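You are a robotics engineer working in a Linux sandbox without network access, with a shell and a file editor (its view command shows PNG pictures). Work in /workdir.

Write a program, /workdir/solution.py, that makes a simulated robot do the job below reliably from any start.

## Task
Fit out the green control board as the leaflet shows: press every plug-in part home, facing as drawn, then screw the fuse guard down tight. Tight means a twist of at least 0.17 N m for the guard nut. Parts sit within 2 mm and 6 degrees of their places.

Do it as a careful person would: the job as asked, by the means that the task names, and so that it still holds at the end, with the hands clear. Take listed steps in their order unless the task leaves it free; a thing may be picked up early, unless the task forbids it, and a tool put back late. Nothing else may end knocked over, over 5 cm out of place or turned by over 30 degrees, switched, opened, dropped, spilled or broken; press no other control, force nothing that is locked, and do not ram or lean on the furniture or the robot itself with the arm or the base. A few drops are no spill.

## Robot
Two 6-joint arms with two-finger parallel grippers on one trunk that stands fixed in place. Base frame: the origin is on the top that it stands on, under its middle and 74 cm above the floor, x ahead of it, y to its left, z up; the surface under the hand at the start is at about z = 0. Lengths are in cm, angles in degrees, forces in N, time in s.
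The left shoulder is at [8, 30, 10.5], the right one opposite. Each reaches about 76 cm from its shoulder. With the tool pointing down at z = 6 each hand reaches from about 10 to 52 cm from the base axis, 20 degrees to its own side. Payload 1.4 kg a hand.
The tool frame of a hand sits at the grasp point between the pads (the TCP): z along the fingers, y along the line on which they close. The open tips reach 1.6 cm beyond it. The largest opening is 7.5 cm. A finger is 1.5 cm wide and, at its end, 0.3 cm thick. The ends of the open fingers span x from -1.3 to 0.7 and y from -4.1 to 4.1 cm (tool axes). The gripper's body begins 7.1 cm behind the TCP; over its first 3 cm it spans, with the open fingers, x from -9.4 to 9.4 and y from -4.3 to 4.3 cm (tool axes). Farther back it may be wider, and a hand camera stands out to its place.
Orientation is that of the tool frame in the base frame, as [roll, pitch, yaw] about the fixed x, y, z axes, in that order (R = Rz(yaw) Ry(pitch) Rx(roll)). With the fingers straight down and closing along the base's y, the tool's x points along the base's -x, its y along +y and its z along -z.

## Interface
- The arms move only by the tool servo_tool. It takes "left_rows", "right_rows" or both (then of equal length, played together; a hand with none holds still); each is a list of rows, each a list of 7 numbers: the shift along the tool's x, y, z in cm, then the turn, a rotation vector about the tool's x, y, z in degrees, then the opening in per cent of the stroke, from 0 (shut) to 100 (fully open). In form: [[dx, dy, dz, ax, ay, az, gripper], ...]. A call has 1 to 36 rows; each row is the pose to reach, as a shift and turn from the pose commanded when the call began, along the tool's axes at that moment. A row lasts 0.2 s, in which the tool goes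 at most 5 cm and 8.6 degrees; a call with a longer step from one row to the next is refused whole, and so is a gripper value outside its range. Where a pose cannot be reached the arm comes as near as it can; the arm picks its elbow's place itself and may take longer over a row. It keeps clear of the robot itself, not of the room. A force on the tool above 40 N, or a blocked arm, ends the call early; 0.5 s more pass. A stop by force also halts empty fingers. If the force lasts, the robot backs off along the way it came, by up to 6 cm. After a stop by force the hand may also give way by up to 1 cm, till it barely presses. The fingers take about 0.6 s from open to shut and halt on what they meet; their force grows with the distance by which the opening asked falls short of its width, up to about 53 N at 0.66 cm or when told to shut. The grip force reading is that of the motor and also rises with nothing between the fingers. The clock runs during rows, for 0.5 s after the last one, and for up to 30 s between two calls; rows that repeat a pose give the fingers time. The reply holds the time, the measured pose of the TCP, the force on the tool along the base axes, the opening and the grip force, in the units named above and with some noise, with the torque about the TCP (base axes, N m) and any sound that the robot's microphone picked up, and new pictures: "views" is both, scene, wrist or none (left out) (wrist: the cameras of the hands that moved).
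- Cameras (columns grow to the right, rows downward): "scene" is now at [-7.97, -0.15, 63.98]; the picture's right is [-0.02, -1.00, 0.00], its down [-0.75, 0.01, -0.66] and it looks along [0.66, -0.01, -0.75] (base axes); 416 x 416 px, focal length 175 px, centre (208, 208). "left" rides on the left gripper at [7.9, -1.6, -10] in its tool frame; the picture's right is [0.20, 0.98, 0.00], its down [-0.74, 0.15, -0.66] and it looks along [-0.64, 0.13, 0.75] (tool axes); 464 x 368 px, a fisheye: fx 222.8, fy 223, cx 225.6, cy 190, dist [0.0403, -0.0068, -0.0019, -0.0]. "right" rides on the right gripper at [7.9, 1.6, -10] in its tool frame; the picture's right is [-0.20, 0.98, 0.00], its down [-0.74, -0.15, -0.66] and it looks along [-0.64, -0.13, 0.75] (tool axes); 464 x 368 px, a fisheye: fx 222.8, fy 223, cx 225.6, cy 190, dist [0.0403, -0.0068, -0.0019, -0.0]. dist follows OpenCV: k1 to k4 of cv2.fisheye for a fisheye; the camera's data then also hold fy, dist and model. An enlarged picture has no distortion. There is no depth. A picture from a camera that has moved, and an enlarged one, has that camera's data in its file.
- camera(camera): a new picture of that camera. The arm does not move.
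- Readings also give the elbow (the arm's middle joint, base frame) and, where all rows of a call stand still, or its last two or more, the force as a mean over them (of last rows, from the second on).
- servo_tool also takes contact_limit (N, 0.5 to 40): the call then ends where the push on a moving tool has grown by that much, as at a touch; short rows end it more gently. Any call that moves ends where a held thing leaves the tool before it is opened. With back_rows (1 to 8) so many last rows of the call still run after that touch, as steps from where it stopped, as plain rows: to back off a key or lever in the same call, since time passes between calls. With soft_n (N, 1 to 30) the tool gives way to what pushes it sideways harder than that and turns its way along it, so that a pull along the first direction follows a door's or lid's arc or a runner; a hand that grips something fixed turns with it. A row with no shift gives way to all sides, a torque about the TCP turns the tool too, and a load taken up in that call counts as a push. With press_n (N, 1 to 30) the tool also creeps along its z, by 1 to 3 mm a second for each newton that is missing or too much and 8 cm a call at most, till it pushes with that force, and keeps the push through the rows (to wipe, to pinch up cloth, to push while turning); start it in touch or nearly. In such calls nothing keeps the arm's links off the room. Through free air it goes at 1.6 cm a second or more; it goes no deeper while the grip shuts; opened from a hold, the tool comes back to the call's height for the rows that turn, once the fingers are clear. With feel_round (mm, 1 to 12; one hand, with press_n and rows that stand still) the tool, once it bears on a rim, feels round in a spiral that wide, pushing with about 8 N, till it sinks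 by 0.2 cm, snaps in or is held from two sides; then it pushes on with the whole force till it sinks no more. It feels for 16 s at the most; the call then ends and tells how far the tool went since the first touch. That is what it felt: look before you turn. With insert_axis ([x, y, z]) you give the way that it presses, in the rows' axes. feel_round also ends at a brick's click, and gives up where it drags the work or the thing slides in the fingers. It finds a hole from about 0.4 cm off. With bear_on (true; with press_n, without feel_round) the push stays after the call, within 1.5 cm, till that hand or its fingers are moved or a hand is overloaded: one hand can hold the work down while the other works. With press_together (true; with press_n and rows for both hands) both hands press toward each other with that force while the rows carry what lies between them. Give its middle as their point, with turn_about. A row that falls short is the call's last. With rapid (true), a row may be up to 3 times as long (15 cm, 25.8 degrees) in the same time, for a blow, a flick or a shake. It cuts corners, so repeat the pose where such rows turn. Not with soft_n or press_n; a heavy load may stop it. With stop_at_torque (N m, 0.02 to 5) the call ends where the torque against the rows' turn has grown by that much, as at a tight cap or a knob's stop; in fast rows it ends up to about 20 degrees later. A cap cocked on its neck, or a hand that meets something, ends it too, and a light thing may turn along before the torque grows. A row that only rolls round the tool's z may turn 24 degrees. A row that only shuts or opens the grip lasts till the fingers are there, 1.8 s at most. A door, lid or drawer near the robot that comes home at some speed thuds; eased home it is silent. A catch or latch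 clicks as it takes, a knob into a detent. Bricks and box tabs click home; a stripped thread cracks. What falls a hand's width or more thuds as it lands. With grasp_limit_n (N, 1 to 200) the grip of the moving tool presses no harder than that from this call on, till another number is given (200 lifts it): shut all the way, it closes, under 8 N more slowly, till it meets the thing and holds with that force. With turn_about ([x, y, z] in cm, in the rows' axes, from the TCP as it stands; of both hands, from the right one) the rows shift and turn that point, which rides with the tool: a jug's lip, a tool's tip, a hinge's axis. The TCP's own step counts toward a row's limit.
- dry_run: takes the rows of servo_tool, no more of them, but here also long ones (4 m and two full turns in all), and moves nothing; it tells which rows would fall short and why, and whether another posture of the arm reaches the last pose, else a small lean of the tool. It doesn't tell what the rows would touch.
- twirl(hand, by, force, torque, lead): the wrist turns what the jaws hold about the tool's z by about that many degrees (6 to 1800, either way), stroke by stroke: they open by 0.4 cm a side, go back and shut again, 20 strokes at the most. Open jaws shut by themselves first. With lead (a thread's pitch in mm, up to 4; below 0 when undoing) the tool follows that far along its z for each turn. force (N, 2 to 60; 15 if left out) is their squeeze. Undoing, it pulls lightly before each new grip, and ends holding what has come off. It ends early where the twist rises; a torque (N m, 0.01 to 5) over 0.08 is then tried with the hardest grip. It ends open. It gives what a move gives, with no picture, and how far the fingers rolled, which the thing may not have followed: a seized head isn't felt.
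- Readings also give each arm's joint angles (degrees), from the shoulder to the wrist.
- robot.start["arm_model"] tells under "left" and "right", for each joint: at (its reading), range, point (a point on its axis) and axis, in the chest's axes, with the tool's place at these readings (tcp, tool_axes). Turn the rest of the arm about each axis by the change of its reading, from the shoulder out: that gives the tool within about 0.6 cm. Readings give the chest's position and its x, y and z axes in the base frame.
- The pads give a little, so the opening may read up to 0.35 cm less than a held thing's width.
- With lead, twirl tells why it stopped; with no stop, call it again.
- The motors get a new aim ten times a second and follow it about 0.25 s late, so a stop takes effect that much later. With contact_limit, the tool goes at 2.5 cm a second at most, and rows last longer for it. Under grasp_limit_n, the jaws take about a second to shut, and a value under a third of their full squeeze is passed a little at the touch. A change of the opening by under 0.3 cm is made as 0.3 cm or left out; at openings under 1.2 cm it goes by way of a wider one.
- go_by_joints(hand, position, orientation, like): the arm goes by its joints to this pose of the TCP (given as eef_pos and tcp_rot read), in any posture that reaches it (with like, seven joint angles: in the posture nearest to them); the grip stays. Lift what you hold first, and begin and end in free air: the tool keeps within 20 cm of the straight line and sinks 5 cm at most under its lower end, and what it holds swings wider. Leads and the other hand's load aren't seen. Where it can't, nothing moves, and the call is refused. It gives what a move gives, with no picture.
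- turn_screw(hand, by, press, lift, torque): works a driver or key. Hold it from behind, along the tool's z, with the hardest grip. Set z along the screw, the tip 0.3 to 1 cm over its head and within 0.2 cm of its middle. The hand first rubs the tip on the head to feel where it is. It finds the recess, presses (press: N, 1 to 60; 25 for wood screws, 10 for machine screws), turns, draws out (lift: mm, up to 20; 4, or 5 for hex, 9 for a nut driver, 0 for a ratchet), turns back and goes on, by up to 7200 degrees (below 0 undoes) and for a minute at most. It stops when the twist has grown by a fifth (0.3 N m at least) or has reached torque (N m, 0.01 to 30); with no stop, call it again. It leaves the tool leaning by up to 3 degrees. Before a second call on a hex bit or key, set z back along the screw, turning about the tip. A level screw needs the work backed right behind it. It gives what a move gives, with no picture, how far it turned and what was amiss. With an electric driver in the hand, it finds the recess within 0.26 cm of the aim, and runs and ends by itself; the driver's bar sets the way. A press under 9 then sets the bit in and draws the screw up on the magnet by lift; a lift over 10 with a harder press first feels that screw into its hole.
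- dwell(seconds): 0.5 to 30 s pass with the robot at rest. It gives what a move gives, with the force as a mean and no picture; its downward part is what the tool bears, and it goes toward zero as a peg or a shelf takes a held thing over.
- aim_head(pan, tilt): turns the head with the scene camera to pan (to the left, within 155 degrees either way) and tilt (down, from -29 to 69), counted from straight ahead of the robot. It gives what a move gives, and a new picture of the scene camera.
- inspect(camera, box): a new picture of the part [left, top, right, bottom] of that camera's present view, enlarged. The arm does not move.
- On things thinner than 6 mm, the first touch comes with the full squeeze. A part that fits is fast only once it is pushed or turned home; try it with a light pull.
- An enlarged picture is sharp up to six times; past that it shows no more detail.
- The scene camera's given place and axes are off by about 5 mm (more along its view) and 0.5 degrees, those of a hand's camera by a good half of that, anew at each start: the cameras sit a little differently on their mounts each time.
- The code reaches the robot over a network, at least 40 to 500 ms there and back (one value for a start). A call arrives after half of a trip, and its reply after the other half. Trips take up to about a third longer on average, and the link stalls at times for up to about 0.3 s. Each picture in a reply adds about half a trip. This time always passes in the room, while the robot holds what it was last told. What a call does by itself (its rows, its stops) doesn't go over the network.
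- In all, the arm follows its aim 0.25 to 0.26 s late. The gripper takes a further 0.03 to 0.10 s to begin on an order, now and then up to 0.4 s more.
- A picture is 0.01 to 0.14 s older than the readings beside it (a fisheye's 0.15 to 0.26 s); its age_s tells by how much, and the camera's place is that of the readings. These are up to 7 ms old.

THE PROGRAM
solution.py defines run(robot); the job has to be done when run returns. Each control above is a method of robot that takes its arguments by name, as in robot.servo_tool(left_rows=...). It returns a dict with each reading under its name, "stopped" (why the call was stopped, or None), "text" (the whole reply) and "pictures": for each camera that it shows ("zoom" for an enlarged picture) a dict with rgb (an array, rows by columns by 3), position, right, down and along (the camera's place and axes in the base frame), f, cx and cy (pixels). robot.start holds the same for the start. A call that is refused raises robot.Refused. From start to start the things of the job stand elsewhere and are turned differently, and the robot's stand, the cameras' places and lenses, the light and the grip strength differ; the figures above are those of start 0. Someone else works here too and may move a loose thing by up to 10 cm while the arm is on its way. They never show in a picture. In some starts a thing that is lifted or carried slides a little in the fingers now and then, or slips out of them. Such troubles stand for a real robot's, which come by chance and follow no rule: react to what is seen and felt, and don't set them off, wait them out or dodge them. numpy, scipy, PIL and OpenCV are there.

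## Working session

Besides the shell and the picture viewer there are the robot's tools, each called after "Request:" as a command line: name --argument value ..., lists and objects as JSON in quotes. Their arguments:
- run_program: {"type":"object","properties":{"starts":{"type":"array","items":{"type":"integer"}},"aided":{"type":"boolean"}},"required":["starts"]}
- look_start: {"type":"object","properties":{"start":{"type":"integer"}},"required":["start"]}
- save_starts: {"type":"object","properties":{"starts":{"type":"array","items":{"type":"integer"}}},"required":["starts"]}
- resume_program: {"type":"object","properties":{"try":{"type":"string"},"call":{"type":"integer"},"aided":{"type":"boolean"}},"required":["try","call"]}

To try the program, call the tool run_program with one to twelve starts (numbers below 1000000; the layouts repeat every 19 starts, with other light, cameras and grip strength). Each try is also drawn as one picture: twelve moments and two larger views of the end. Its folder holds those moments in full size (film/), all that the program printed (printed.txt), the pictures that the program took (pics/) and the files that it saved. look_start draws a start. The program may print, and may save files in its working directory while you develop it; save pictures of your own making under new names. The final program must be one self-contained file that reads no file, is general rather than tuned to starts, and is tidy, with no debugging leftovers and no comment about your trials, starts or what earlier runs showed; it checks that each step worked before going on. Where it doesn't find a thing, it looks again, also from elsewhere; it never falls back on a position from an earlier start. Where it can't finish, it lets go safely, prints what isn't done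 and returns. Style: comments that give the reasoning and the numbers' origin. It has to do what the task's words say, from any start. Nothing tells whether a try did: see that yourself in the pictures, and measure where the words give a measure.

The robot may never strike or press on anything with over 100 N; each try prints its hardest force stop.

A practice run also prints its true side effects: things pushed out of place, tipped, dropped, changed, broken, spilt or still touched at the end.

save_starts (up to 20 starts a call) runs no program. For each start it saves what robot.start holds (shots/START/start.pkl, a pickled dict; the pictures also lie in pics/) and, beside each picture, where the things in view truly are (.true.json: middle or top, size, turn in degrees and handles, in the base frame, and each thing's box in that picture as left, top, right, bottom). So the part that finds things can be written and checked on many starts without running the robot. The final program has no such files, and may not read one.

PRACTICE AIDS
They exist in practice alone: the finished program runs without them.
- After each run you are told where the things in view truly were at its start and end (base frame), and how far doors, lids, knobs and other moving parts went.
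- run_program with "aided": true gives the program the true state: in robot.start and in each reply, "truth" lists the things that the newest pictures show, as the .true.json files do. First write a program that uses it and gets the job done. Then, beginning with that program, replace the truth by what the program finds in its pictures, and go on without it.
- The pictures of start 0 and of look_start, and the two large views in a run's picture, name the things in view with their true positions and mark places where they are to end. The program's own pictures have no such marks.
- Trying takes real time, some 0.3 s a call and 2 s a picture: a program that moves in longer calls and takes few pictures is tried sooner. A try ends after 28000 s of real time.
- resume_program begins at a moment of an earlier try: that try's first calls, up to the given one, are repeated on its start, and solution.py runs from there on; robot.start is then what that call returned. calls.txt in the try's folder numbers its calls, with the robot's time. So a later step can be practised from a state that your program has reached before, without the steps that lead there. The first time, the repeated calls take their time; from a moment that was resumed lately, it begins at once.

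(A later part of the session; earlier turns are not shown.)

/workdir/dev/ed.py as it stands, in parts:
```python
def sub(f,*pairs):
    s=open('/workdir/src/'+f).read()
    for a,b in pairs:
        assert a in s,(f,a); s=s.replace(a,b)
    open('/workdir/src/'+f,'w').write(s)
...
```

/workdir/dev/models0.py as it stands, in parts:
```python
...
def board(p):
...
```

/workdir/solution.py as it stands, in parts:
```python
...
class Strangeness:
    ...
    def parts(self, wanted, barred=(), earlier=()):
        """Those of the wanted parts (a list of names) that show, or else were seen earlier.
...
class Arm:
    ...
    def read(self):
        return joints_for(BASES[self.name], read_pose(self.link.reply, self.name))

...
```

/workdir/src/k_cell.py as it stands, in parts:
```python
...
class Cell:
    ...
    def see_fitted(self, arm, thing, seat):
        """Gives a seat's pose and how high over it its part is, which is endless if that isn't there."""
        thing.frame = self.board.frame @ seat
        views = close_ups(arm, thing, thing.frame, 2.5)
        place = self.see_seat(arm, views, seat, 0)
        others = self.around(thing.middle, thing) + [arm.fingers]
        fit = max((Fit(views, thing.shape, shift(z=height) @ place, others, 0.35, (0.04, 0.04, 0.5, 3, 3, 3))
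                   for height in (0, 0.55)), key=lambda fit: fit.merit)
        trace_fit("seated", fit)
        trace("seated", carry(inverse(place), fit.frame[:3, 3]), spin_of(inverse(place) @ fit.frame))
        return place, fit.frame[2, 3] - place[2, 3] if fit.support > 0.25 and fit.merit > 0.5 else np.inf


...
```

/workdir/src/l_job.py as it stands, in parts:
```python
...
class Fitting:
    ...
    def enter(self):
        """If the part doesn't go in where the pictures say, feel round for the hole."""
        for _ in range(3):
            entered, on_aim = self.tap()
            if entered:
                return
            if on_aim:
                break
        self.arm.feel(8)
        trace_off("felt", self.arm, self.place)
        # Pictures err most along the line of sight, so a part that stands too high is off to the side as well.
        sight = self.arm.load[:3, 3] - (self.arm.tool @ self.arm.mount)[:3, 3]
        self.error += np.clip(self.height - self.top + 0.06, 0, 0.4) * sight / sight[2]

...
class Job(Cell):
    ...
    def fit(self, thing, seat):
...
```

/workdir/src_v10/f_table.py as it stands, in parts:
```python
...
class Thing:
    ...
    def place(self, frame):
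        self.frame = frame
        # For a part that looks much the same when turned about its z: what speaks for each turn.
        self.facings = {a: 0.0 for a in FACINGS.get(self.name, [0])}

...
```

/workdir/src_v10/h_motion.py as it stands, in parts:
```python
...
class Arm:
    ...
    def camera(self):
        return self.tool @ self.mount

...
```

```bash
cd /workdir; sed -n '1,/def feel/p' src/h_motion.py
```

```text
# ----------------------------------------------------------------------------------------------
# Moving an arm
# ----------------------------------------------------------------------------------------------

# Friction lets each joint trail its aim by about this many degrees.
BAND = np.array([0.45, 1.3, 1.1, 1.4, 1.0, 1.0])
# More exactly, in degrees: its own friction, and for each metre by which the hand reaches out, more friction and sag.
FRICTION, LOADED, SAG = np.array([[0.38, 0.33, 1.05, 1.22, 0.95, 0.74], [0, 3.2, 0.3, 0, 0, 0], [0, 0.9, 1.0, 0, 0, 0]])
# N m for each radian that a joint is behind its aim, as the readings of force and pose together show.
STIFFNESS = np.array([80, 80, 80, 10, 10, 10])
# Raised and folded back, out of the head's view of the table and of the other arm's way.
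AWAY = np.array([0.0, -40, 85, 10, 0, 0])
# Everything of the job is lower than this, so a hand that stays above it knocks nothing over.
CEILING = 7.5
# The least twist for a nut, in N m.
TIGHT = 0.17


class Trouble(Exception):
    """A step didn't go as meant. The job then looks again and tries anew."""


class NoWay(Trouble):
    """An arm can't get to where it should."""


def eased(count):
    shares = np.arange(1, count + 1) / count
    return 0.5 * shares + 0.25 * (1 - np.cos(np.pi * shares))


def wave(count):
    return np.sin(2 * np.pi * np.arange(1, count + 1) / count)


class Link:
    """The robot, with the last readings that it gave and the sounds that it has heard."""

    def __init__(self, robot):
        self.robot, self.reply, self.heard = robot, robot.start, ""

    def call(self, name, **arguments):
        try:
            reply = getattr(self.robot, name)(**arguments)
        except self.robot.Refused as refusal:
            raise Trouble(f"{name} was refused: {refusal}") from refusal
        if "left_eef_pos" in reply:
            self.reply = reply
        self.heard += str(reply.get("heard", ""))
        return reply

    def enlarge(self, camera, frame):
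        return self.call("inspect", camera=camera, box=[float(edge) for edge in frame])["pictures"]["zoom"]


class Arm:
    """Joint angles come in three kinds: aim (as commanded), read (as the motors tell) and joints (as they are)."""

    def __init__(self, link, name):
        self.link, self.name, self.lens = link, name, link.reply["pictures"][name]
        self.given_mount = inverse(read_pose(link.reply, name)) @ camera_pose(self.lens)
        self.base, self.mount = BASES[name], self.given_mount
        self.offsets, self.flex, self.gear_play = np.zeros((3, 6))
        self.home, self.grey = self.read, mat_colour(self.lens["rgb"])
        self.aim, self.opening = self.read, STROKE
        # Where its last glide ended, which is in free air.
        self.haven = self.read
        self.other, self.held, self.grasp = None, None, None
        # Poses of the tool at which it has failed to take a part.
        self.failures = []

    def tool_at(self, joints):
        return tool_at(self.base, joints)

    def joints_for(self, tool):
        return joints_for(self.base, tool)

    def leeway(self, joints):
        return np.minimum(leeway(joints), leeway(joints - self.offsets))

    def lag(self, joints, way):
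        """By how much the aim leads the readings of joints that move some way, from -1 to 1 for each."""
        lever = levers(joints)
        return way * (FRICTION + LOADED * np.abs(lever)) - SAG * lever

    def trim(self, joints, way):
        """What to add to joint angles to get the aim that takes them there, coming some way."""
        return self.lag(joints, way) + way * self.gear_play - self.offsets - self.flex * levers(joints)

    @property
    def read(self):
        return joints_for(BASES[self.name], read_pose(self.link.reply, self.name))

    @property
    def pull(self):
        """From -1 to 1 for each joint: to which side of its play the motor has drawn it."""
        return np.clip((self.aim - self.read) / (0.85 * BAND), -1, 1)

    @property
    def joints(self):
        return self.read + self.offsets + self.flex * levers(self.read) - self.gear_play * self.pull

    @property
    def tool(self):
        return self.tool_at(self.joints)

    @property
    def camera(self):
        return self.tool @ self.mount

    @property
    def width(self):
        return self.link.reply[self.name + "_gripper_width"]

    @property
    def force(self):
        return np.array(self.link.reply[self.name + "_wrist_force"])

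    @property
    def twist(self):
        """The torque that resists a clockwise turn, as seen from above."""
        return self.link.reply[self.name + "_moment"][2]

    def strain(self, force, point):
        """How far the aim has to lead the joints for the arm to put a force on a point."""
        torques = [link[:3, :3] @ axis @ np.cross(point - link[:3, 3], force) / 100
                   for link, axis in zip(links(self.base, self.joints), AXES)]
        return np.degrees(torques / STIFFNESS)

    @property
    def fingers(self):
        return fingers(round(self.width * 20) / 20), self.tool

    @property
    def load(self):
        """The pose of what it holds."""
        return self.tool @ inverse(self.grasp.frame)

    def correct_grasp(self, expected, seen):
        """The held part was expected at one pose and has been seen at another."""
        change = inverse(seen) @ expected
        self.grasp = replace(self.grasp, frame=change @ self.grasp.frame, centre=carry(change, self.grasp.centre))

    def bulk(self, joints=None):
        load = carry(inverse(self.grasp.frame), skin(self.held.shape, 1.5)) if self.held else np.zeros((0, 3))
        return Bulk(self.base, self.joints if joints is None else joints, max(self.width, self.opening), load)

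    def look(self, point, half):
        """An enlarged view of what lies within half (cm) of a point."""
        lens, (x, y, z) = self.lens, carry(inverse(self.camera), point)
        off = np.arctan2(np.hypot(x, y), z)
        radius = lens["f"] * off * np.polyval([*lens["dist"][::-1], 1], off ** 2)
        size = np.array(lens["rgb"].shape[1::-1])
        # Past six times, an enlarged picture shows no more.
        half = np.clip(lens["f"] * np.arctan(half / norm([x, y, z])), size[0] / 12, 0.4 * size[1])
        middle = np.clip([lens["cx"], lens["cy"]] + radius * unit([x, y]), half + 1, size - half - 1)
        return View(self.link.enlarge(self.name, [*middle - half, *middle + half]), self.camera, self.grey)

    def check(self, reply):
        """After a row that fell short the arm has another aim than the one it was given, and after a stop both have."""
        amiss = reply["stopped"] or next((key for key in reply if "out of reach" in key), None)
        if amiss:
            self.find_aim()
            if reply["stopped"]:
                self.other.find_aim()
            raise Trouble(f"the {self.name} arm stopped: {amiss}")

    def play(self, path, **options):
        """Aim at these joint angles, one row for each."""
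        path = np.clip(path, *LIMITS)
        if np.isnan(path).any():
            raise Trouble(f"the {self.name} arm can't reach that far")
        steps = inverse(self.tool_at(self.aim)) @ self.tool_at(path)
        rows = np.c_[steps[:, :3, 3], spin_of(steps), np.full(len(path), 100 * self.opening / STROKE)]
        reply = self.link.call("servo_tool", **{self.name + "_rows": rows.round(4).tolist()}, **options)
        self.aim = path[-1]
        trace_play(self, len(path))
        self.check(reply)

    def grip(self, opening, force=200):
        self.opening = float(np.clip(opening, 0, STROKE))
        self.play([self.aim], grasp_limit_n=force)

    def find_aim(self):
        """Rows count from the robot's own aim, so when that is in doubt, give it a new one outright."""
        aim, tool = self.read, read_pose(self.link.reply, self.name)
        with warnings.catch_warnings():
            warnings.simplefilter("ignore")  # of gimbal lock, which does no harm here
            angles = Rotation.from_matrix(tool[:3, :3]).as_euler("xyz", degrees=True)
        self.aim = aim
        self.link.call("go_by_joints", hand=self.name, position=tool[:3, 3].tolist(), orientation=angles.tolist(),
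                       like=self.link.reply[self.name + "_joint angles"])
        trace("found aim", self.name, self.aim - self.read, self.force)

    def rows_to(self, aim, pace, least=1):
        """The fewest eased rows to an aim, with each at most pace times as long as a plain row may be."""
        for count in range(least, 36):
            path = self.aim + np.outer([0, *eased(count)], aim - self.aim)
            tools = self.tool_at(path)
            far, turned = gap(tools[:-1], tools[1:])
            if max(far.max() / 5, turned.max() / 8.6) < pace:
                break
        return list(path[1:])

    def glide(self, joints, rest=1, again=True):
        """Go briskly and straight in joint space, then rest for some rows. One call may not make a half turn."""
        start, end = self.aim, joints + self.trim(joints, 0)
        tools = self.tool_at(np.linspace(start, end, 20))
        parts = int(gap(tools[:-1], tools[1:])[1].sum() / 170) + 1
        for part, aim in enumerate(np.linspace(start, end, parts + 1)[1:], 1):
            self.play(self.rows_to(aim, 2.3, 2) + [aim] * (rest if part == parts else 1), rapid=True)
        # Friction alone doesn't keep a joint this far from its aim.
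        if np.abs(self.aim - self.read).max() > 5:
            self.play([self.aim] * 3)
        if np.abs(self.aim - self.read).max() > 5:
            trace("astray", self.name, self.aim - self.read, self.force)
            again &= norm(self.force) < 10
            self.find_aim()
            if not again:
                raise Trouble(f"the {self.name} arm has gone astray")
            self.glide(joints, rest, False)
        self.haven = joints

    def route(self, goal, terrain, other):
        """Joint angles to go through, with 2.2 cm of room save near the ends; None if none are found."""
        start = self.joints
        ends = self.bulk(np.array([start, goal]))
        at_ends, lowest = ends.room(terrain, other), ends.points[..., 2].min(1)

        def clear(a, b):
            path = np.linspace(a, b, int(np.abs(b - a) @ [1, 1, 0.8, 0.5, 0.4, 0.2] / 3) + 3)
            if self.leeway(path).min() < min(self.leeway(start), 0):
                return False
            bulk = self.bulk(path)
            far = norm(bulk.tool[:, None, :3, 3] - ends.tool[:, :3, 3])
            high = bulk.points[..., 2].min(1) >= np.minimum((lowest - 0.3 + 0.4 * far).min(1), CEILING)
            return high.all() and (bulk.room(terrain, other) >= np.minimum((at_ends - 0.3 + 0.15 * far).min(1), 2.2)).all()

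        def raised(joints, by):
            return np.clip(joints - [0, by, 0, 0, 0, 0], LIMITS[0] + 4, LIMITS[1] - 4)

        if clear(start, goal):
            return [goal]
        # Ways grow from both ends, first as a person would lift or back off and then by chance, till two meet.
        outs, ins = [[start]], [[goal]]
        for n in range(240):
            ways, far_ways = (outs, ins) if n % 2 else (ins, outs)
            way = ways[0 if n < 6 else CHANCE.integers(len(ways))]
            via = [raised(way[-1], 12), self.joints_for(self.tool_at(way[-1]) @ shift(z=-6)), raised(way[-1], 28), AWAY,
                   *raised(way[-1] + CHANCE.normal(size=(4, 6)) * [25, 15, 20, 25, 20, 20], 10)][n // 2 % 8]
            if self.leeway(via) > 2 and clear(way[-1], via):
                ways.append([*way, via])
                for far_way in sorted(far_ways, key=lambda w: 20 * len(w) + np.abs(w[-1] - via).max())[:4]:
                    if clear(via, far_way[-1]):
                        whole = [*way, via, *far_way[::-1]][::1 if n % 2 else -1]
                        for i in range(len(whole) - 2, 0, -1):
                            if len(whole) > 3 and clear(whole[i - 1], whole[i + 1]):
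                                del whole[i]
                        return whole[1:]
        return None

    def slide(self, tool, step=0.7):
        """Go straight to a pose, by about step (cm) a row. Joints that reverse have their friction taken up first."""
        start, lag = self.tool, self.aim - self.read
        far, turned = gap(start, tool)
        path = self.joints_for(between(start, tool, eased(min(int(max(far / step, turned / 4)) + 2, 30))))
        move = path[-1] - self.joints
        reverse = (np.sign(move) * lag < 0.4 * BAND) & (np.abs(move) > 0.12)
        trims = np.where(reverse, self.trim(self.joints, np.sign(move)), self.aim - self.joints)
        first = self.rows_to(self.joints + trims, 0.9) if reverse.any() else []
        self.play([*first, *path + trims, path[-1] + trims])

    def lean(self, by):
        """Move the aim by a vector. Against something firm, the soft arm then pushes that way, by 4 to 8 N a cm."""
        tool = self.tool_at(self.aim)
        self.play(self.joints_for(between(tool, shift(*by) @ tool, [*eased(int(norm(by) / 0.6) + 2), 1])))

    def swivel(self, point, spins):
        """Turn the aim about a point by each of some rotation vectors, as far as the joints allow."""
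        tool = self.tool_at(self.aim)
        path = self.joints_for(np.array([turned_about(tool, spin(by), point) for by in spins]))
        for i in np.flatnonzero(leeway(path) < 0):
            path[i] = path[i - 1] if i else self.aim
        self.play(path, rapid=True)

    def press(self, force, point):
        """Push straight down through a point. Merely aiming deeper would also push sideways, by up to half as much."""
        way = np.sign(self.joints_for(shift(z=-1) @ self.tool) - self.joints)
        aim = self.read + self.lag(self.joints, way) + self.strain(-force * Z, point)
        self.play(self.rows_to(aim, 0.3, 2) + [aim])

    def feel(self, force):
```

```bash
cd /workdir/dev; cat > /tmp/e.py <<'EOF'
from ed import *
sub('l_job.py',('(self.arm.tool @ self.arm.mount)[:3, 3]','self.arm.camera[:3, 3]'))
sub('k_cell.py',('''        return place, fit.frame[2, 3] - place[2, 3] if fit.support > 0.25 and fit.merit > 0.5 else np.inf
''','''        there = fit.support > 0.6 or fit.support > 0.25 and fit.merit > 0.5
        return place, fit.frame[2, 3] - place[2, 3] if there else np.inf
'''))
EOF
PYTHONPATH=.:$PYTHONPATH python /tmp/e.py; cd ../src; cat a_geometry.py b_colours.py c_models.py e_arms.py g_room.py j_calibration.py
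```

```text
import warnings
from collections import Counter
from contextlib import suppress
from dataclasses import dataclass, replace
from functools import cached_property, lru_cache

import cv2
import numpy as np
from numpy.lib.stride_tricks import sliding_window_view
from scipy.linalg import block_diag
from scipy.spatial import ConvexHull
from scipy.spatial.transform import Rotation

cv2.setNumThreads(1)
CHANCE = np.random.default_rng(0)


# ----------------------------------------------------------------------------------------------
# Poses: 4 x 4 matrices, lengths in cm, angles in degrees
# ----------------------------------------------------------------------------------------------

X, Y, Z = np.eye(3)


def pose(rotation=None, place=(0, 0, 0)):
    """A pose, or many of them, from rotation matrices and places."""
    rotation = np.eye(3) if rotation is None else rotation
    out = np.zeros(np.broadcast_shapes(rotation.shape[:-2], np.shape(place)[:-1]) + (4, 4))
    out[..., :3, :3], out[..., :3, 3], out[..., 3, 3] = rotation, place, 1
    return out


def shift(x=0.0, y=0.0, z=0.0):
    return pose(None, (x, y, z))


def spin(vector):
    """The rotation matrix of a rotation vector in degrees."""
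    return cv2.Rodrigues(np.radians(np.asarray(vector, float)))[0]


def turn(vector):
    return pose(spin(vector))


def spin_of(matrix):
    """The rotation vector, in degrees, of a rotation matrix or a pose."""
    return Rotation.from_matrix(matrix[..., :3, :3]).as_rotvec(degrees=True)


def inverse(frame):
    return np.linalg.inv(frame)


def carry(frame, points):
    """Points from a frame into the outer one; with many frames, the points for each."""
    origin = frame[:3, 3] if frame.ndim == 2 else frame[..., None, :3, 3]
    return np.asarray(points, float) @ np.swapaxes(frame[..., :3, :3], -1, -2) + origin


def norm(vectors):
    return np.linalg.norm(vectors, axis=-1)


def unit(vectors):
    vectors = np.asarray(vectors, float)
    return vectors / (norm(vectors)[..., None] + 1e-12)


def angle(a, b):
    return float(np.degrees(np.arccos(np.clip(unit(a) @ unit(b), -1, 1))))


def gap(a, b):
    """Distance and angle between two poses."""
    return norm(a[..., :3, 3] - b[..., :3, 3]), norm(spin_of(inverse(a) @ b))


def swing(a, b):
    """The shortest rotation that takes direction a to direction b."""
    axis = np.cross(a, b)
    if norm(axis) < 1e-9:
        axis = np.cross(a, X if abs(unit(a)[0]) < 0.9 else Y)
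    return spin(unit(axis) * angle(a, b))


def between(a, b, shares):
    """Poses on the straight way from one to another."""
    turns = Rotation.from_rotvec(np.outer(shares, spin_of(inverse(a) @ b)), degrees=True).as_matrix()
    return pose(a[:3, :3] @ turns, a[:3, 3] + np.outer(shares, b[:3, 3] - a[:3, 3]))


def turned_about(frame, rotation, point):
    """The pose after a rotation, in the outer axes, about a point."""
    return pose(rotation, point - rotation @ point) @ frame


# ----------------------------------------------------------------------------------------------
# Shapes: every thing is a union of convex solids, which serves both for pictures and for contact
# ----------------------------------------------------------------------------------------------

class Solid:
    """The convex hull of some corners, made of one stuff; its edges may be rounded."""

    def __init__(self, corners, stuff, radius=0.0):
        self.corners, self.stuff, self.radius = np.array(corners, float), stuff, radius
        equations = ConvexHull(self.corners).equations
        self.planes = equations[np.unique(equations.round(5) + 0.0, axis=0, return_index=True)[1]]
        on = np.abs(self.corners @ self.planes[:, :3].T + self.planes[:, 3]) < 1e-4
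        faces = np.argwhere(np.triu(on.T.astype(int) @ on, 1) == 2)
        self.edges = np.array([[*np.flatnonzero(on[:, a] & on[:, b]), a, b] for a, b in faces])


def box(stuff, size, z, at=(0, 0), radius=0.0):
    """A box of this size in x and y, between two heights."""
    return Solid([(at[0] + i * size[0] / 2, at[1] + j * size[1] / 2, k)
                  for i in (-1, 1) for j in (-1, 1) for k in z], stuff, radius)


def rod(stuff, diameter, z, at=(0, 0), sides=16):
    """An upright cylinder, as a prism of the same mean width."""
    r = diameter * np.pi / (2 * sides * np.sin(np.pi / sides))
    return Solid([(at[0] + r * np.cos(a), at[1] + r * np.sin(a), k)
                  for a in np.arange(sides) * 2 * np.pi / sides for k in z], stuff)


class Shape:
    def __init__(self, solids, alike=()):
        """alike: the turns about its middle that leave it as it is."""
        self.solids = solids
        faces = np.cumsum([0] + [len(s.planes) for s in solids])
        corners = np.cumsum([0] + [len(s.corners) for s in solids])
        self.first = faces[:-1]
        self.planes = np.vstack([s.planes for s in solids])
        self.corners = np.vstack([s.corners for s in solids])
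        self.stuff = np.repeat([STUFF_INDEX[s.stuff] for s in solids], np.diff(faces))
        self.radius = np.repeat([s.radius for s in solids], np.diff(faces))
        self.edges = np.vstack([s.edges + [c, c, f, f] for s, c, f in zip(solids, corners, faces)])
        self.low, self.high = self.corners.min(0), self.corners.max(0)
        self.middle = (self.low + self.high) / 2
        self.reach = norm(self.corners - self.middle).max()
        self.alike = np.array([turned_about(np.eye(4), r, self.middle) for r in (np.eye(3), *alike)])

    def cast(self, origin, rays):
        """Distance along each ray to the first face that it meets, and that face (-1: none)."""
        distance, face = np.full(len(rays), np.inf), np.full(len(rays), -1)
        rays = rays.astype(np.float32)
        to_middle = self.middle - origin
        near = np.flatnonzero(to_middle @ to_middle - (rays @ to_middle) ** 2 < self.reach ** 2)
        if not len(near):
            return distance, face
        slope = self.planes[:, :3].astype(np.float32) @ rays[near].T
        slope[np.abs(slope) < 1e-7] = 1e-7
        cross = (-(self.planes[:, :3] @ origin + self.planes[:, 3])).astype(np.float32)[:, None] / slope
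        enter, leave = np.where(slope < 0, cross, -np.inf), np.where(slope > 0, cross, np.inf)
        for first, solid in zip(self.first, self.solids):
            rows = slice(first, first + len(solid.planes))
            t = enter[rows].max(0)
            hit = np.flatnonzero((t > 0) & (t <= leave[rows].min(0)) & (t < distance[near]))
            if len(hit):
                distance[near[hit]] = t[hit]
                face[near[hit]] = first + enter[rows][:, hit].argmax(0)
        return distance, face

    def differ(self, a, b):
        """The angle between two poses, as far as it shows."""
        traces = (a[:3, :3] * (b @ self.alike)[:, :3, :3]).sum((1, 2))
        return np.degrees(np.arccos(np.clip((traces.max() - 1) / 2, -1, 1)))

    def clearance(self, points):
        """How far each point lies outside (below 0: inside). Near corners it errs on the safe side."""
        heights = self.planes[:, :3].astype(np.float32) @ points.T.astype(np.float32)
        heights += self.planes[:, 3:].astype(np.float32)
        return np.min([heights[f:f + len(s.planes)].max(0) for f, s in zip(self.first, self.solids)], 0)

    def skin(self, spacing):
        """Points along the edges and over the faces, about this far apart."""
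        points = []
        for solid in self.solids:
            for a, b in solid.corners[solid.edges[:, :2]]:
                points.append(np.linspace(a, b, int(norm(b - a) / spacing) + 2))
            for plane in solid.planes:
                rim = solid.corners[np.abs(solid.corners @ plane[:3] + plane[3]) < 1e-4]
                axes = swing(Z, plane[:3])[:, :2]
                flat = (rim - rim[0]) @ axes
                grid = np.meshgrid(*[np.arange(a + spacing, b, spacing) for a, b in zip(flat.min(0), flat.max(0))])
                grid = rim[0] + np.stack(grid, -1).reshape(-1, 2) @ axes.T
                points.append(grid[(grid @ solid.planes[:, :3].T + solid.planes[:, 3]).max(1) < 1e-4])
        points = np.vstack(points)
        points = points[self.clearance(points) > -0.02]
        return points[np.unique(np.round(points / (0.6 * spacing)), axis=0, return_index=True)[1]]


@lru_cache(None)
def skin(shape, spacing=0.3):
    return shape.skin(spacing)


# ----------------------------------------------------------------------------------------------
# Colours
# ----------------------------------------------------------------------------------------------

# The ranges hold the pixels of each stuff in sun and shade, as measured in pictures of the parts.
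STUFFS = {
    # hue, its spread, saturation from, to, brightness from, to
    "mat": (0, None, 0.0, 0.16, 0.48, 1.40),
    "even mat": (0, None, 0.0, 0.16, 0.48, 1.00),  # where the fall of the light has been taken out
    "bench": (41, 4, 0.30, 0.60, 0.90, 2.00),
    "black": (0, None, 0.0, 0.30, 0.05, 0.48),
    "finger": (0, None, 0.0, 0.32, 0.10, 0.70),
    "white": (0, None, 0.0, 0.26, 0.62, 2.10),
    "steel": (0, None, 0.0, 0.26, 0.35, 2.20),
    "hole": (0, None, 0.0, 0.85, 0.05, 1.30),
    "print": (0, None, 0.0, 0.60, 0.05, 2.00),
    "pcb": (142, 6, 0.32, 0.87, 0.24, 1.15),
    "green": (130, 5, 0.57, 0.80, 0.35, 1.55),
    "yellow": (50.5, 4.5, 0.72, 0.96, 0.50, 2.00),
    "orange": (27, 6, 0.78, 0.97, 0.50, 2.10),
    "blue": (214.5, 6, 0.66, 0.90, 0.33, 1.80),
    "red": (3, 3.5, 0.62, 0.92, 0.42, 1.90),
    "purple": (275, 9, 0.45, 0.82, 0.12, 1.25),
    "brass": (38, 5, 0.55, 0.92, 0.12, 1.60),
    "pins": (38, 6, 0.50, 0.92, 0.15, 1.60),
    "wood": (30, 4, 0.35, 0.58, 0.35, 1.50),
    "amber": (29, 4, 0.58, 0.78, 0.70, 1.70),
    "cream": (38, 8, 0.15, 0.42, 0.60, 1.80),
    "pink": (355, 12, 0.12, 0.40, 0.60, 1.90),
}
STUFF_INDEX = {name: i for i, name in enumerate(STUFFS)}
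STUFF_TABLE = np.array([[1e4 if v is None else v for v in row] for row in STUFFS.values()], np.float32)
# Close under a hand, its shadow darkens a part, sheen pales it, and steel mirrors what is round it.
SHADED = {"black": (0, 1e4, 0.0, 0.35, 0.03, 0.70), "finger": (0, 1e4, 0.0, 0.40, 0.05, 1.10),
          "white": (0, 1e4, 0.0, 0.35, 0.12, 2.10), "steel": (0, 1e4, 0.0, 0.75, 0.10, 2.20),
          "mat": (0, 1e4, 0.0, 0.20, 0.20, 1.40)}
SHADED_TABLE = np.array([SHADED.get(name, row * [1, 1.5, 0.45, 1.05, 0.3, 1.1] - [3, 0, 0, 0, 0, 0])
                         for name, row in zip(STUFFS, STUFF_TABLE)], np.float32)
# A row of pins or a line of print lets what is behind it show, and has no sharp outline.
PATCHY = np.isin(list(STUFFS), ["pins", "print"])


def tint(rgb):
    """Hue, saturation and brightness of colours that are scaled so that the mat is (1, 1, 1)."""
    high, low = rgb.max(-1), rgb.min(-1)
    hue = cv2.cvtColor(rgb.reshape(-1, 1, 3), cv2.COLOR_RGB2HSV)[..., 0].reshape(high.shape)
    return hue, (high - low) / (high + 0.06), high + 0.02


def likeness(tints, stuff, close=False):
    """How well the colours go with one stuff, or an array of stuffs: 0 at best, else below."""
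    hue, saturation, brightness = tints
    grain = 0.025 / brightness

    def miss(table):
        mean, spread, pale, rich, dark, bright = np.moveaxis(table[stuff], -1, 0)
        return (((hue - mean + 180) % 360 - 180) ** 2 / (spread ** 2 + (50 * grain / (saturation + 0.02)) ** 2)
                + (saturation - np.clip(saturation, pale, rich)) ** 2 / (0.035 ** 2 + grain ** 2)
                + (np.log(brightness / np.clip(brightness, dark, bright)) / 0.13) ** 2)

    return -0.5 * (np.minimum(miss(STUFF_TABLE), miss(SHADED_TABLE) + 0.6) if close else miss(STUFF_TABLE))


def evidence(view, rgb, stuffs, behind):
    """From -1 to 1, for each stuff and colour: is it that, rather than the table or the stuff behind?"""
    tints = tint(rgb)
    ground = np.exp(np.maximum(likeness(tints, view.mat), likeness(tints, np.where(behind < 0, STUFF_INDEX["bench"], behind))))
    out = np.exp([likeness(tints, stuff, view.close) for stuff in stuffs]) * (2 - ground) - 1
    return np.array([np.where(PATCHY[stuff], np.maximum(o, -0.1), o) for stuff, o in zip(stuffs, out)])


# ----------------------------------------------------------------------------------------------
# The things of the job, as measured in close pictures. Each part's frame has the board's axes when
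# it faces as the leaflet draws it (x to the right, y away, z up) and its origin on its underside.
# ----------------------------------------------------------------------------------------------

PINS = (-0.82, 0)
TURNS = [spin(a * Z) for a in range(15, 360, 15)]


def fuse(colour):
    blades = [box("steel", (0.08, 0.8), PINS, (0, y)) for y in (-0.82, 0.82)]
    return Shape([box(colour, (0.9, 2.9), (0, 2.11), radius=0.12), *blades], [spin(180 * Z)])


def plug():
    def ring(a):
        return [(r * np.cos(a), y, 1.79 + r * np.sin(a))
                for r, y in [0.73, 0] + 0.23 * np.array([(np.cos(b), np.sin(b)) for b in np.arange(6) * np.pi / 3])]
    loop = [Solid(ring(a) + ring(a + np.pi / 4), "red") for a in np.arange(4) * np.pi / 4]
    return Shape([box("red", (2.6, 1.4), (0, 1.77), radius=0.14), *loop,
                  box("steel", (0.08, 0.64), PINS, (-0.6, 0)), box("steel", (0.64, 0.08), PINS, (0.6, 0))])


def guard():
    arc = [0.5 * np.array([np.cos(a), np.sin(a)]) + (9.5, 1.6) for a in np.arange(4) * np.pi / 6]
    plate = Solid([(i * x, j * y, z) for x, y in arc for i in (-1, 1) for j in (-1, 1) for z in (0, 0.4)], "amber")
    return Shape([plate, *[rod("hole", 0.76, (-0.01, 0.41), (x, 0), 12) for x, _ in STUDS]], [spin(180 * Z)])


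STUDS = [(-8.72, 5.0), (8.72, 5.0)]
PCB_TOP, SOCKET_TOP, STUD_TOP = 1.44, 2.4, 6.0
PARTS = {
    **{f"{colour} fuse": fuse(colour) for colour in ("yellow", "green", "orange", "blue")},
    "driver": Shape([box("black", (1.82, 2.11), (0, 0.38)), box("purple", (2.0, 2.6), (0.38, 0.55)),
                     box("purple", (1.6, 1.7), (0.55, 1.83), (0, 0.25)),
                     box("white", (1.47, 0.48), (0.55, 0.71), (0, -0.98), 0.05),
                     *[box("pins", (0.08, 1.9), PINS, (x, 0)) for x in (-0.76, 0.76)]]),
    "relay": Shape([box("black", (2.8, 2.8), (0, 2.5), radius=0.12), box("white", (2.46, 0.5), (2.5, 2.51), (0, -1)),
                    box("print", (2.0, 1.4), (2.5, 2.51), (0, 0.25)), box("brass", (0.64, 0.08), PINS, (0, 0.82)),
                    *[box("brass", (0.08, 0.64), PINS, at) for at in ((0, -0.85), (-0.85, 0), (0.85, 0))]]),
    "arming plug": plug(),
    "radio": Shape([box("white", (3.4, 2.2), (0, 1.5), radius=0.14), rod("black", 0.43, (1.5, 2.94), (1.24, 0.68), 12),
                    box("pins", (2.0, 0.08), PINS, (0, 0.5)), box("pins", (0.55, 0.08), PINS, (-0.8, -0.6))]),
    "processor": Shape([box("black", (4.35, 1.85), (0, 0.69)), box("blue", (5.57, 2.2), (0.69, 0.86)),
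                        box("steel", (2.0, 1.6), (0.86, 1.19), (1.2, 0), 0.04),
                        box("black", (0.8, 0.8), (0.86, 0.96), (-0.7, 0)),
< truncated lines 316-347 >
..., 2.1), at) for (_, _, size), at in zip(SOCKETS, [
                       (-6.7, 8.55), (-2.23, 8.55), (2.23, 8.55), (6.7, 8.55), (-6.08, 2.85), (0, 2.85), (6.08, 2.85),
                       (-6.28, -2.85), (0, -2.85), (6.28, -2.85), (4.55, -8.55), (-4.55, -8.55)])]]),
    "tray": Shape([box("wood", (21, 15), (0, 1.1)), *[box("cream", (1, 6), (1.1, 2.1), (x, 3.7)) for x in (-5.6, 5.6)],
                   *[rod("cream", 0.55, (1.1, 2.3), (x, -3.9), 8) for x in (-7.3, -2.3)]]),
}

# A finger's sections, from pictures by the other hand: z, its back edge in x, and its inner and
# outer face beyond half the opening. Its front edge is straight.
FIN = np.array([(1.58, -0.53, 0.03, 0.30), (0.9, -1.17, 0.03, 0.44), (-0.2, -2.16, 0.05, 0.60),
                (-2.2, -3.97, 0.18, 1.15), (-3.7, -5.37, 0.27, 1.83), (-5.2, -9.3, 0.34, 2.38), (-6.4, -9.6, 0.4, 2.46)])
FIN_FRONT, TIP, STROKE = 0.53, 1.58, 7.5


@lru_cache(None)
def fingers(opening):
    solids = []
    for side in (-1, 1):
        rings = [[(x, side * (opening / 2 + y), z) for x in (FIN_FRONT, back) for y in faces] for z, back, *faces in FIN]
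        solids += [Solid(a + b, "finger") for a, b in zip(rings, rings[1:])]
    return Shape(solids)


# ----------------------------------------------------------------------------------------------
# The arms' geometry, from robot.start["arm_model"]. Joint angles here count from a straight arm
# that points up; the readings' third joint, which is fixed, is left out.
# ----------------------------------------------------------------------------------------------

BASES = {"left": shift(6, 30, 10.5), "right": shift(6, -30, 10.5)}
SHOULDER, UPPER_ARM, FOREARM, WRIST = 2.0, 26.4, 25.22, 7.43
TOOL = np.array([4.4, 0.0, 16.59])
# The elbow and the wrist's swerve stay short of where the arm can't be steered: straight, and at a right angle.
LIMITS = np.array([[-125, -88, 14, -74.3, -81, -118], [125, 118, 161.3, 101.7, 81, 118]])
AXES = [Z, Y, Y, Y, -X, Z]
LINKS = [(0, 0, 0), (SHOULDER, 0, 0), (0, 0, UPPER_ARM), (0, 0, FOREARM), (0, 0, WRIST), (0, 0, 0)]


def links(base, joints):
    """The poses of the six links and of the tool, for one set of joint angles or many."""
    joints = np.radians(joints)
    frame, frames = base, []
    for i, (axis, link) in enumerate(zip(AXES, LINKS)):
        across = np.cross(np.eye(3), axis)
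        step = np.zeros(joints.shape[:-1] + (4, 4)) + pose(None, link)
        a = joints[..., i, None, None]
        step[..., :3, :3] += np.sin(a) * across + (1 - np.cos(a)) * (across @ across)
        frame = frame @ step
        frames.append(frame)
    return frames + [frame @ pose(None, TOOL)]


def tool_at(base, joints):
    return links(base, joints)[-1]


def joints_for(base, tool):
    """The joint angles for one pose of the tool or many, with the elbow up; nan beyond reach."""
    tool = inverse(base) @ tool
    x, z = tool[..., :3, 0], tool[..., :3, 2]
    wrist = tool[..., :3, 3] - tool[..., :3, :3] @ TOOL
    pan = np.arctan2(wrist[..., 1], wrist[..., 0])
    ahead = np.stack([np.cos(pan), np.sin(pan), 0 * pan], -1)
    side = np.cross(Z, ahead)
    swerve = (z * side).sum(-1)
    along = unit(z - swerve[..., None] * side)
    end = wrist - WRIST * along
    out, up = (end * ahead).sum(-1) - SHOULDER, end[..., 2]
    bend = (out ** 2 + up ** 2 - UPPER_ARM ** 2 - FOREARM ** 2) / (2 * UPPER_ARM * FOREARM)
    elbow = np.arccos(np.where(np.abs(bend) < 1, bend, np.nan))
    lift = np.arctan2(out, up) - np.arctan2(FOREARM * np.sin(elbow), UPPER_ARM + FOREARM * np.cos(elbow))
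    nod = (np.arctan2((along * ahead).sum(-1), along[..., 2]) - lift - elbow + np.pi) % (2 * np.pi) - np.pi
    level = np.cross(side, along)
    roll = np.arctan2((x * np.cross(z, level)).sum(-1), (x * level).sum(-1))
    return np.degrees(np.stack([pan, lift, elbow, nod, np.arcsin(np.clip(swerve, -1, 1)), roll], -1))


def levers(joints):
    """The lever, in m, with which the hand's weight pulls each joint forward."""
    frames = links(np.eye(4), joints)
    hand = (frames[5] + frames[6])[..., :3, 3] / 2
    return np.stack([(np.cross(Z, hand - frame[..., :3, 3]) * (frame[..., :3, :3] @ axis)).sum(-1)
                     for frame, axis in zip(frames, AXES)], -1) / 100


def leeway(joints):
    """How many degrees the joint that is nearest to a limit has left.

    With the wrist over the base, a pose no longer tells which way the arm faces; 5 cm from there counts as a limit.
    The last degrees of the elbow add little reach, so each 2 mm of reach that are left count as one.
    """
    out = SHOULDER + np.sin(np.radians(np.cumsum(joints[..., 1:4], -1))) @ [UPPER_ARM, FOREARM, WRIST]
    left = np.minimum(joints - LIMITS[0], LIMITS[1] - joints).min(-1)
    reach = (UPPER_ARM + FOREARM) * (np.cos(np.radians(LIMITS[0, 2] / 2)) - np.cos(np.radians(joints[..., 2] / 2)))
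    return np.nan_to_num(np.min([left, 3 * (out - 5), reach / 0.2], 0), nan=-99.0)


def camera_pose(picture):
    u, _, v = np.linalg.svd(np.array([picture["right"], picture["down"], picture["along"]], float).T)
    return pose(u @ v, picture["position"])


def read_pose(reading, hand):
    rotation = Rotation.from_euler("xyz", reading[hand + "_tcp_rot"], degrees=True).as_matrix()
    return pose(rotation, reading[hand + "_eef_pos"])


# ----------------------------------------------------------------------------------------------
# The room that the hands and arms take
# ----------------------------------------------------------------------------------------------

# Palm, motor, camera stalk and camera, as boxes in the tool's frame that serve for either hand.
BODY = np.array([((-9.6, -4.4, -9.2), (0.9, 4.4, -6.0)), ((-8, -3.6, -20), (-0.8, 3.6, -9)),
                 ((-1, -2.6, -12.8), (9, 2.6, -11.3)), ((6.5, -3.7, -12.7), (10.7, 3.7, -8.2))])
# Balls round the arm: the link that carries each, its place on that link and its radius.
BALLS = [*[(1, (0, 0, z), 4.6) for z in (2, 6, 10, 14, 18, 22)], (2, (0, 0, 0), 6.5),
         *[(2, (0.17 * z - 4.3, 0, z), 5.5) for z in (2, 7, 12, 17)], (2, (0, 0, 21), 4.5),
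         (3, (0, 0, 0), 4.5), *[(4, (x, 0, 0), 4.0) for x in (-4.5, 0, 4.5)]]
RADII = np.array([radius for _, _, radius in BALLS])
UPPER, LOWER = slice(0, 10), slice(7, None)
# The robot won't bring a hand into about these balls round its pole and its arms' columns, as dry runs show.
TRUNK = np.array([*[(0, 0, z, 4.2) for z in range(3, 31, 3)], *[(6, y, z, 7.0) for y in (-30, 30) for z in (11, 16)]])
UNDERSIDE = unit([-Z, *(r @ X - down * Z for r in TURNS[1::3] for down in (0, 1))])


def fin(z):
    """A finger's back edge, inner face and outer face at these z."""
    return [np.interp(-z, -FIN[:, 0], FIN[:, i]) for i in (1, 2, 3)]


def on_pad(x, z):
    """How far inside the outline of a finger's pad a place is."""
    return np.minimum(np.minimum(FIN_FRONT - x, 0.78 * (x - fin(z)[0])), TIP - z)


def hand_clearance(points, shut, wide):
    """How far points in a tool's frame are from that hand, while its fingers go between two openings."""
    x, y, z = np.moveaxis(points, -1, 0)
    across = np.maximum(shut / 2 - np.abs(y), np.abs(y) - wide / 2 - fin(z)[2])
    room = np.maximum(np.maximum(-on_pad(x, z), FIN[-1, 0] - z), across)
    for low, high in BODY:
        sides = [np.maximum(a - v, v - b) for v, a, b in zip((x, y, z), low, high)]
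        room = np.minimum(room, np.maximum(np.maximum(sides[0], sides[1]), sides[2]))
    return room


def fin_points(heights, spacing):
    """Points on the outer faces and the edges of the shut fingers, each with the side that it is on."""
    points = []
    for z in heights:
        back, inner, outer = fin(z)
        row = np.linspace(back, FIN_FRONT, int((FIN_FRONT - back) / spacing) + 2)
        points += [(x, outer, z) for x in row] + [(x, inner, z) for x in (row if z == TIP else row[[0, -1]])]
    return np.array([(x, side * y, z, side) for side in (-1, 1) for x, y, z in points])


def body_points(spacing):
    points = Shape([box("finger", (b - a)[:2], (a[2], b[2]), (a + b)[:2] / 2) for a, b in BODY]).skin(spacing)
    return np.c_[points, np.zeros(len(points))]


ENDS = fin_points([TIP, 0.4, -1.2], 9)
TIPS = fin_points(np.linspace(TIP, -2.2, 10), 0.5)
REST = np.vstack([fin_points([-3, -3.9, -4.7, -5.4], 1.1), body_points(2.6)])
WHOLE = np.vstack([fin_points([TIP, 0.4, -0.8, -2], 1.1), REST])


def hand_points(points, opening):
    """Those points with the fingers this far open; for many openings, a set for each."""
    return points[:, :3] + np.multiply.outer(np.multiply.outer(np.asarray(opening) / 2, points[:, 3]), Y)


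class Bulk:
    """An arm in one posture or many, with what its hand holds (points in the tool's frame)."""

    def __init__(self, base, joints, opening, load=np.zeros((0, 3))):
        frames = links(base, joints)
        self.tool, self.opening = frames[-1], opening
        self.balls = np.concatenate([carry(frames[link], [place]) for link, place, _ in BALLS], -2)
        self.points = carry(self.tool, np.vstack([hand_points(WHOLE, opening), load]))

    def from_balls(self, balls, radii):
        squares = ((self.points ** 2).sum(-1)[..., None] + (balls ** 2).sum(-1)[..., None, :]
                   - 2 * self.points @ np.swapaxes(balls, -1, -2))
        return (np.sqrt(np.maximum(squares.min(-2), 0)) - radii).min(-1)

    def own_room(self, terrain):
        """The room between the hand and the robot, and between the forearm and what is on the table."""
        forearm = self.balls[..., LOWER, None, :] + RADII[LOWER, None, None] * UNDERSIDE
        return np.min([self.from_balls(self.balls[..., UPPER, :], RADII[UPPER]), self.from_balls(TRUNK[:, :3], TRUNK[:, 3]),
                       (norm(self.balls[..., LOWER, :2]) - RADII[LOWER]).min(-1),
                       terrain.room(forearm, (0.5, 1.2, 2.5)).min(-1)], 0)

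    def room(self, terrain, other=None, hands=True):
        """All the room that it has, up to 2.5 cm."""
        rooms = [terrain.room(self.points, (0.5, 1.2, 2.5)), self.own_room(terrain)]
        if other is not None:
            apart = norm(self.balls[..., None, :] - other.balls[..., None, :, :]) - RADII[:, None] - RADII
            rooms += [apart.min((-1, -2)), self.from_balls(other.balls, RADII), other.from_balls(self.balls, RADII)]
        if other is not None and hands:
            rooms += [hand_clearance(carry(inverse(a.tool), b.points), a.opening, a.opening).min(-1)
                      for a, b in ((self, other), (other, self))]
        return np.min(rooms, 0)


# ----------------------------------------------------------------------------------------------
# Calibration
# ----------------------------------------------------------------------------------------------

class Calibration:
    """Each joint reads up to 4 degrees off, and each camera sits a few millimetres off its given place.

    Pictures of the board from many postures, and of the fingers, tell both, and where the board is.
    """

    # The usual value of each unknown and how far off that it may be, from comparing many calibrations.
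    # The board lies flat, so only its x, y and yaw are unknown.
    BOARD = [(0, 3)] * 3
    ARM = [(0.1, 0.5), (0.1, 0.5), (0, 0.5), (1.8, 1.8), (0, 1.6), (0, 2.6),  # the joints' offsets
           (0, 0.01), (0.9, 1), (0, 0.8), (1.6, 2.5), (0.5, 2), (0, 0.01),  # their flex for each metre of lever
           (0.16, 0.1), (0.06, 0.1), (0.06, 0.1), (0.12, 0.15), (0.11, 0.15), (0.13, 0.3),  # their gears' play
           (0, 0.3), (0, 0.3), (0, 0.4), (0, 0.3), (0, 0.3), (0, 0.3),  # the camera's shift and turn
           (0, 0.2), (0, 0.2), (0.2, 0.2), (0.1, 0.35), (-0.9, 0.45), (0, 0.01)]  # those of the whole arm

    def __init__(self, arms, board):
        self.sightings, self.board, self.first_guess = {arm: [] for arm in arms}, board, board.frame
        self.usual, self.spread = np.transpose(self.BOARD + self.ARM * len(arms))
        self.values = self.usual

    def add(self, arm, fit):
        """A fit, just made, of the board or of the hand's own fingers."""
        floor = np.diag([0.04] * 3 + [0.12] * 3) ** 2
        weights = np.linalg.inv(np.linalg.cholesky(4 * fit.covariance + floor))
        of_board, seen = fit.shape is self.board.shape, inverse(fit.views[0].camera) @ fit.frame
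        if not of_board:
            # Measured against the board, the fingers come out 1.7 % farther from the camera than they are.
            seen = shift(*-0.017 * carry(seen, Z)) @ seen
        self.sightings[arm].append((of_board, arm.read, levers(arm.read), arm.pull, seen, fit.frame, fit.pivot, weights))

    def count(self, arm):
        return sum(of_board for of_board, *_ in self.sightings[arm])

    def unpack(self, values):
        arms = {}
        for arm, own in zip(self.sightings, values[3:].reshape(len(self.sightings), -1)):
            offsets, flex, play, mount, whole = own.reshape(-1, 6)
            # At the start the hand is about where it is read, whatever the joints' offsets.
            read, true = tool_at(BASES[arm.name], np.array([arm.home, arm.home + offsets]))[:, :3, 3]
            base = turned_about(shift(*read - true + whole[:3]) @ BASES[arm.name], spin(whole[3:]), read)
            arms[arm] = base, arm.given_mount @ pose(spin(mount[3:]), mount[:3]), offsets, flex, play
        return shift(*values[:2]) @ self.first_guess @ turn(values[2] * Z), arms

    def misses(self, values):
        board, arms = self.unpack(values)
        misses = [(values - self.usual) / self.spread]
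        for arm, (base, mount, offsets, flex, play) in arms.items():
            if self.sightings[arm]:
                of_board, read, lever, pull, seen, frame, pivot, weights = map(np.array, zip(*self.sightings[arm]))
                tool = tool_at(base, read + offsets + flex * lever - play * pull)
                thing = np.where(of_board[:, None, None], board, tool)
                error = frame @ inverse(thing) @ tool @ mount @ seen @ inverse(frame)
                error = np.c_[carry(error, pivot[:, None])[:, 0] - pivot, spin_of(error)]
                misses.append((weights @ error[..., None]).ravel())
        return np.concatenate(misses)

    def solve(self):
        """Gauss-Newton steps, in which a sighting that is far off counts for less."""
        for _ in range(3):
            misses = self.misses(self.values)
            slopes = np.array([self.misses(self.values + 1e-3 * d) - misses for d in np.eye(len(self.values))]) / 1e-3
            weighted = slopes / np.hypot(1, misses / 2.5)
            self.values = self.values - np.linalg.solve(weighted @ slopes.T, weighted @ misses)
        self.board.frame, arms = self.unpack(self.values)
        for arm, errors in arms.items():
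            arm.base, arm.mount, arm.offsets, arm.flex, arm.gear_play = errors
        trace("calibration", np.sqrt((self.misses(self.values)[len(self.values):] ** 2).mean()), self.values[:3], *self.values[3:].reshape(-1, 6).round(1))
```

```bash
cd /workdir/dev; cat > /tmp/e.py <<'EOF'
from ed import *
s=open('/workdir/src/a_geometry.py').read()
if not s.startswith('"""'):
    open('/workdir/src/a_geometry.py','w').write('''"""Fit out the control board as its leaflet shows, and screw the fuse guard down.

The head's camera finds the board and the loose parts. The arms' readings are several degrees off, so
each arm first learns its errors from pictures of the board. Then, in the leaflet's order, each part is

  looked at from two sides, to fit its known shape to the edges in the pictures;
  picked up, and passed from hand to hand if it lies the wrong way up;
  measured in the fingers, in the same picture as its seat;
  and pressed till it snaps home, slid down its stud, or wound down till its twist is high enough.

Each step is checked by sight, touch or sound. After any trouble the hands back off, the table is
searched again, and the step begins anew. Lengths are in cm, angles in degrees and forces in N.
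"""

'''+s)
EOF
PYTHONPATH=.:$PYTHONPATH python /tmp/e.py; python build.py final; python lint.py; awk 'length>120{print FILENAME":"FNR": "length": "$0}' ../solution.py; grep -n -i -E "trace|debug|start [0-9]|trial|run [0-9]" ../solution.py | head; sed -n '/^    "processor": Shape/,/^    "tray"/p' ../src/c_models.py
```

```text
2975 lines
unused: []
unused methods/attrs: []
unknown attrs: ['equations', 'start', 'Refused', 'catch_warnings', 'simplefilter']
unused local plan {'cost'}
long lines []
../solution.py:279: 127:     ground = np.exp(np.maximum(likeness(tints, view.mat), likeness(tints, np.where(behind < 0, STUFF_INDEX["bench"], behind))))
../solution.py:371: 121:                 (-2.2, -3.97, 0.18, 1.15), (-3.7, -5.37, 0.27, 1.83), (-5.2, -9.3, 0.34, 2.38), (-6.4, -9.6, 0.4, 2.46)])
../solution.py:379: 121:         rings = [[(x, side * (opening / 2 + y), z) for x in (FIN_FRONT, back) for y in faces] for z, back, *faces in FIN]
../solution.py:520: 121:             votes = cv2.dilate(np.float32(trust * np.sqrt(np.minimum(step, 0.25))), np.ones((1, 2 * int(reach / 8) + 1)))
../solution.py:1214: 124:         return np.min([self.from_balls(self.balls[..., UPPER, :], RADII[UPPER]), self.from_balls(TRUNK[:, :3], TRUNK[:, 3]),
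../solution.py:1463: 123:             return high.all() and (bulk.room(terrain, other) >= np.minimum((at_ends - 0.3 + 0.15 * far).min(1), 2.2)).all()
../solution.py:1560: 128:         arm.play([*arm.rows_to(run_up[0], 0.5, 2), *run_up[1:], *path[1:], *np.linspace(path[-1], end, 3 if run_in else 4)[1:]])
../solution.py:1938: 121:             middle = likeliest(holds.cost, 200, 8.0) if twice else likeliest(ends[arm.other], 4000 // max(len(first), 8))
../solution.py:1973: 124:         giver, taker = Bulk(arm.base, joints[0][i], offered.wide), Bulk(arm.other.base, np.array(joints)[1:, i], taken.wide)
../solution.py:2027: 121:         self.sightings[arm].append((of_board, arm.read, levers(arm.read), arm.pull, seen, fit.frame, fit.pivot, weights))
../solution.py:2248: 121:         """Add those of the missing parts that show in a view. A mere patch of a part's colour is worth a closer look."""
../solution.py:2259: 122:         self.suspects[:0] = [place for name in set(self.missing()) - {"guard"} for place in strangeness.coloured(name, 1)]
../solution.py:2428: 121:         moved = self.follow(thing, close_ups(arm, thing, thing.frame, 1), thing.frame, others, (0.3, 0.3, 0.22, 2, 2, 2))
../solution.py:2827: 127:         distances = {t: norm(t.middle - carry(self.board.frame @ seat, t.shape.middle)) for t in self.things if t.name == name}
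../solution.py:2961: 128:         print("Not done: " + ", ".join(name for name, _ in steps) if steps else "All parts are fitted, and the nuts are tight.")
181:        traces = (a[:3, :3] * (b @ self.alike)[:, :3, :3]).sum((1, 2))
182:        return np.degrees(np.arccos(np.clip((traces.max() - 1) / 2, -1, 1)))
    "processor": Shape([box("black", (4.35, 1.85), (0, 0.69)), box("blue", (5.57, 2.2), (0.69, 0.86)),
                        box("steel", (2.0, 1.6), (0.86, 1.19), (1.2, 0), 0.04),
                        box("black", (0.8, 0.8), (0.86, 0.96), (-0.7, 0)),
                        box("steel", (1.25, 1.08), (0.86, 1.42), (-2.26, 0), 0.1),
                        *[box("pins", (4.0, 0.08), PINS, (0, y)) for y in (-0.76, 0.76)]]),
    "standoff": Shape([rod("white", 1.3, (0, 3.4)), rod("hole", 0.64, (-0.01, 3.41), sides=12)],
                      TURNS + [r @ spin(180 * X) for r in (np.eye(3), *TURNS)]),
    "guard": guard(),
    "nut": Shape([rod("brass", 2.25, (0.5, 1.5), sides=20), rod("brass", 1.3, (0, 0.5)),
                  rod("hole", 0.66, (-0.01, 1.51), sides=12)], TURNS),
}

# The sockets in the order of the leaflet's steps: part, place on the board, size.
SOCKETS = [("yellow fuse", (-5.4, 5), (1.4, 3.3)), ("green fuse", (-1.8, 5), (1.4, 3.3)),
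           ("orange fuse", (1.8, 5), (1.4, 3.3)), ("blue fuse", (5.4, 5), (1.4, 3.3)),
           *[("driver", (x, -0.2), (2.2, 2.6)) for x in (-8.8, -4.6, -0.4)],
           *[("relay", (x, -0.2), (3.0, 3.0)) for x in (4.0, 8.8)],
           ("arming plug", (7.6, -5.4), (2.8, 1.6)), ("radio", (0.8, -5.4), (3.4, 2.2)),
           ("processor", (-6.6, -5.4), (4.8, 2.2))]
# Then the standoffs stand on the board, the guard on them and the nuts on the guard.
STEPS = ([(name, shift(*at, SOCKET_TOP)) for name, at, _ in SOCKETS]
         + [("standoff", shift(*at, PCB_TOP)) for at in STUDS] + [("guard", shift(0, STUDS[0][1], PCB_TOP + 3.4))]
         + [("nut", shift(*at, PCB_TOP + 3.8)) for at in STUDS])

FIXTURES = {
    "board": Shape([box("steel", (26, 17.2), (0, 0.6), radius=0.1), box("pcb", (22, 16.4), (PCB_TOP - 0.16, PCB_TOP)),
                    *[box("black", size, (PCB_TOP, SOCKET_TOP), at) for _, at, size in SOCKETS],
                    *[box(name.split()[0], (2.62, 2.82), (PCB_TOP, PCB_TOP + 0.01), at) for name, at, _ in SOCKETS[:4]],
                    # A stud's shank mirrors the board; only its thread shows an outline.
                    *[rod("print", 0.6, (PCB_TOP, 5), at, 8) for at in STUDS],
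                    *[rod("steel", 0.6, (5, STUD_TOP), at, 12) for at in STUDS],
                    *[rod("print", 0.54, (PCB_TOP, 2.14), at, 6)
                      for at in ((-2.2, -4), (-2.2, -6.6), (4.4, -4.6), (4.4, -6.2))]]),
    "rack": Shape([box("wood", (19.6, 22.4), (0, 1.1)),
                   *[box("pink", np.add(size, 0.45), (1.1, 2.1), at) for (_, _, size), at in zip(SOCKETS, [
                       (-6.7, 8.55), (-2.23, 8.55), (2.23, 8.55), (6.7, 8.55), (-6.08, 2.85), (0, 2.85), (6.08, 2.85),
                       (-6.28, -2.85), (0, -2.85), (6.28, -2.85), (4.55, -8.55), (-4.55, -8.55)])]]),
    "tray": Shape([box("wood", (21, 15), (0, 1.1)), *[box("cream", (1, 6), (1.1, 2.1), (x, 3.7)) for x in (-5.6, 5.6)],
```

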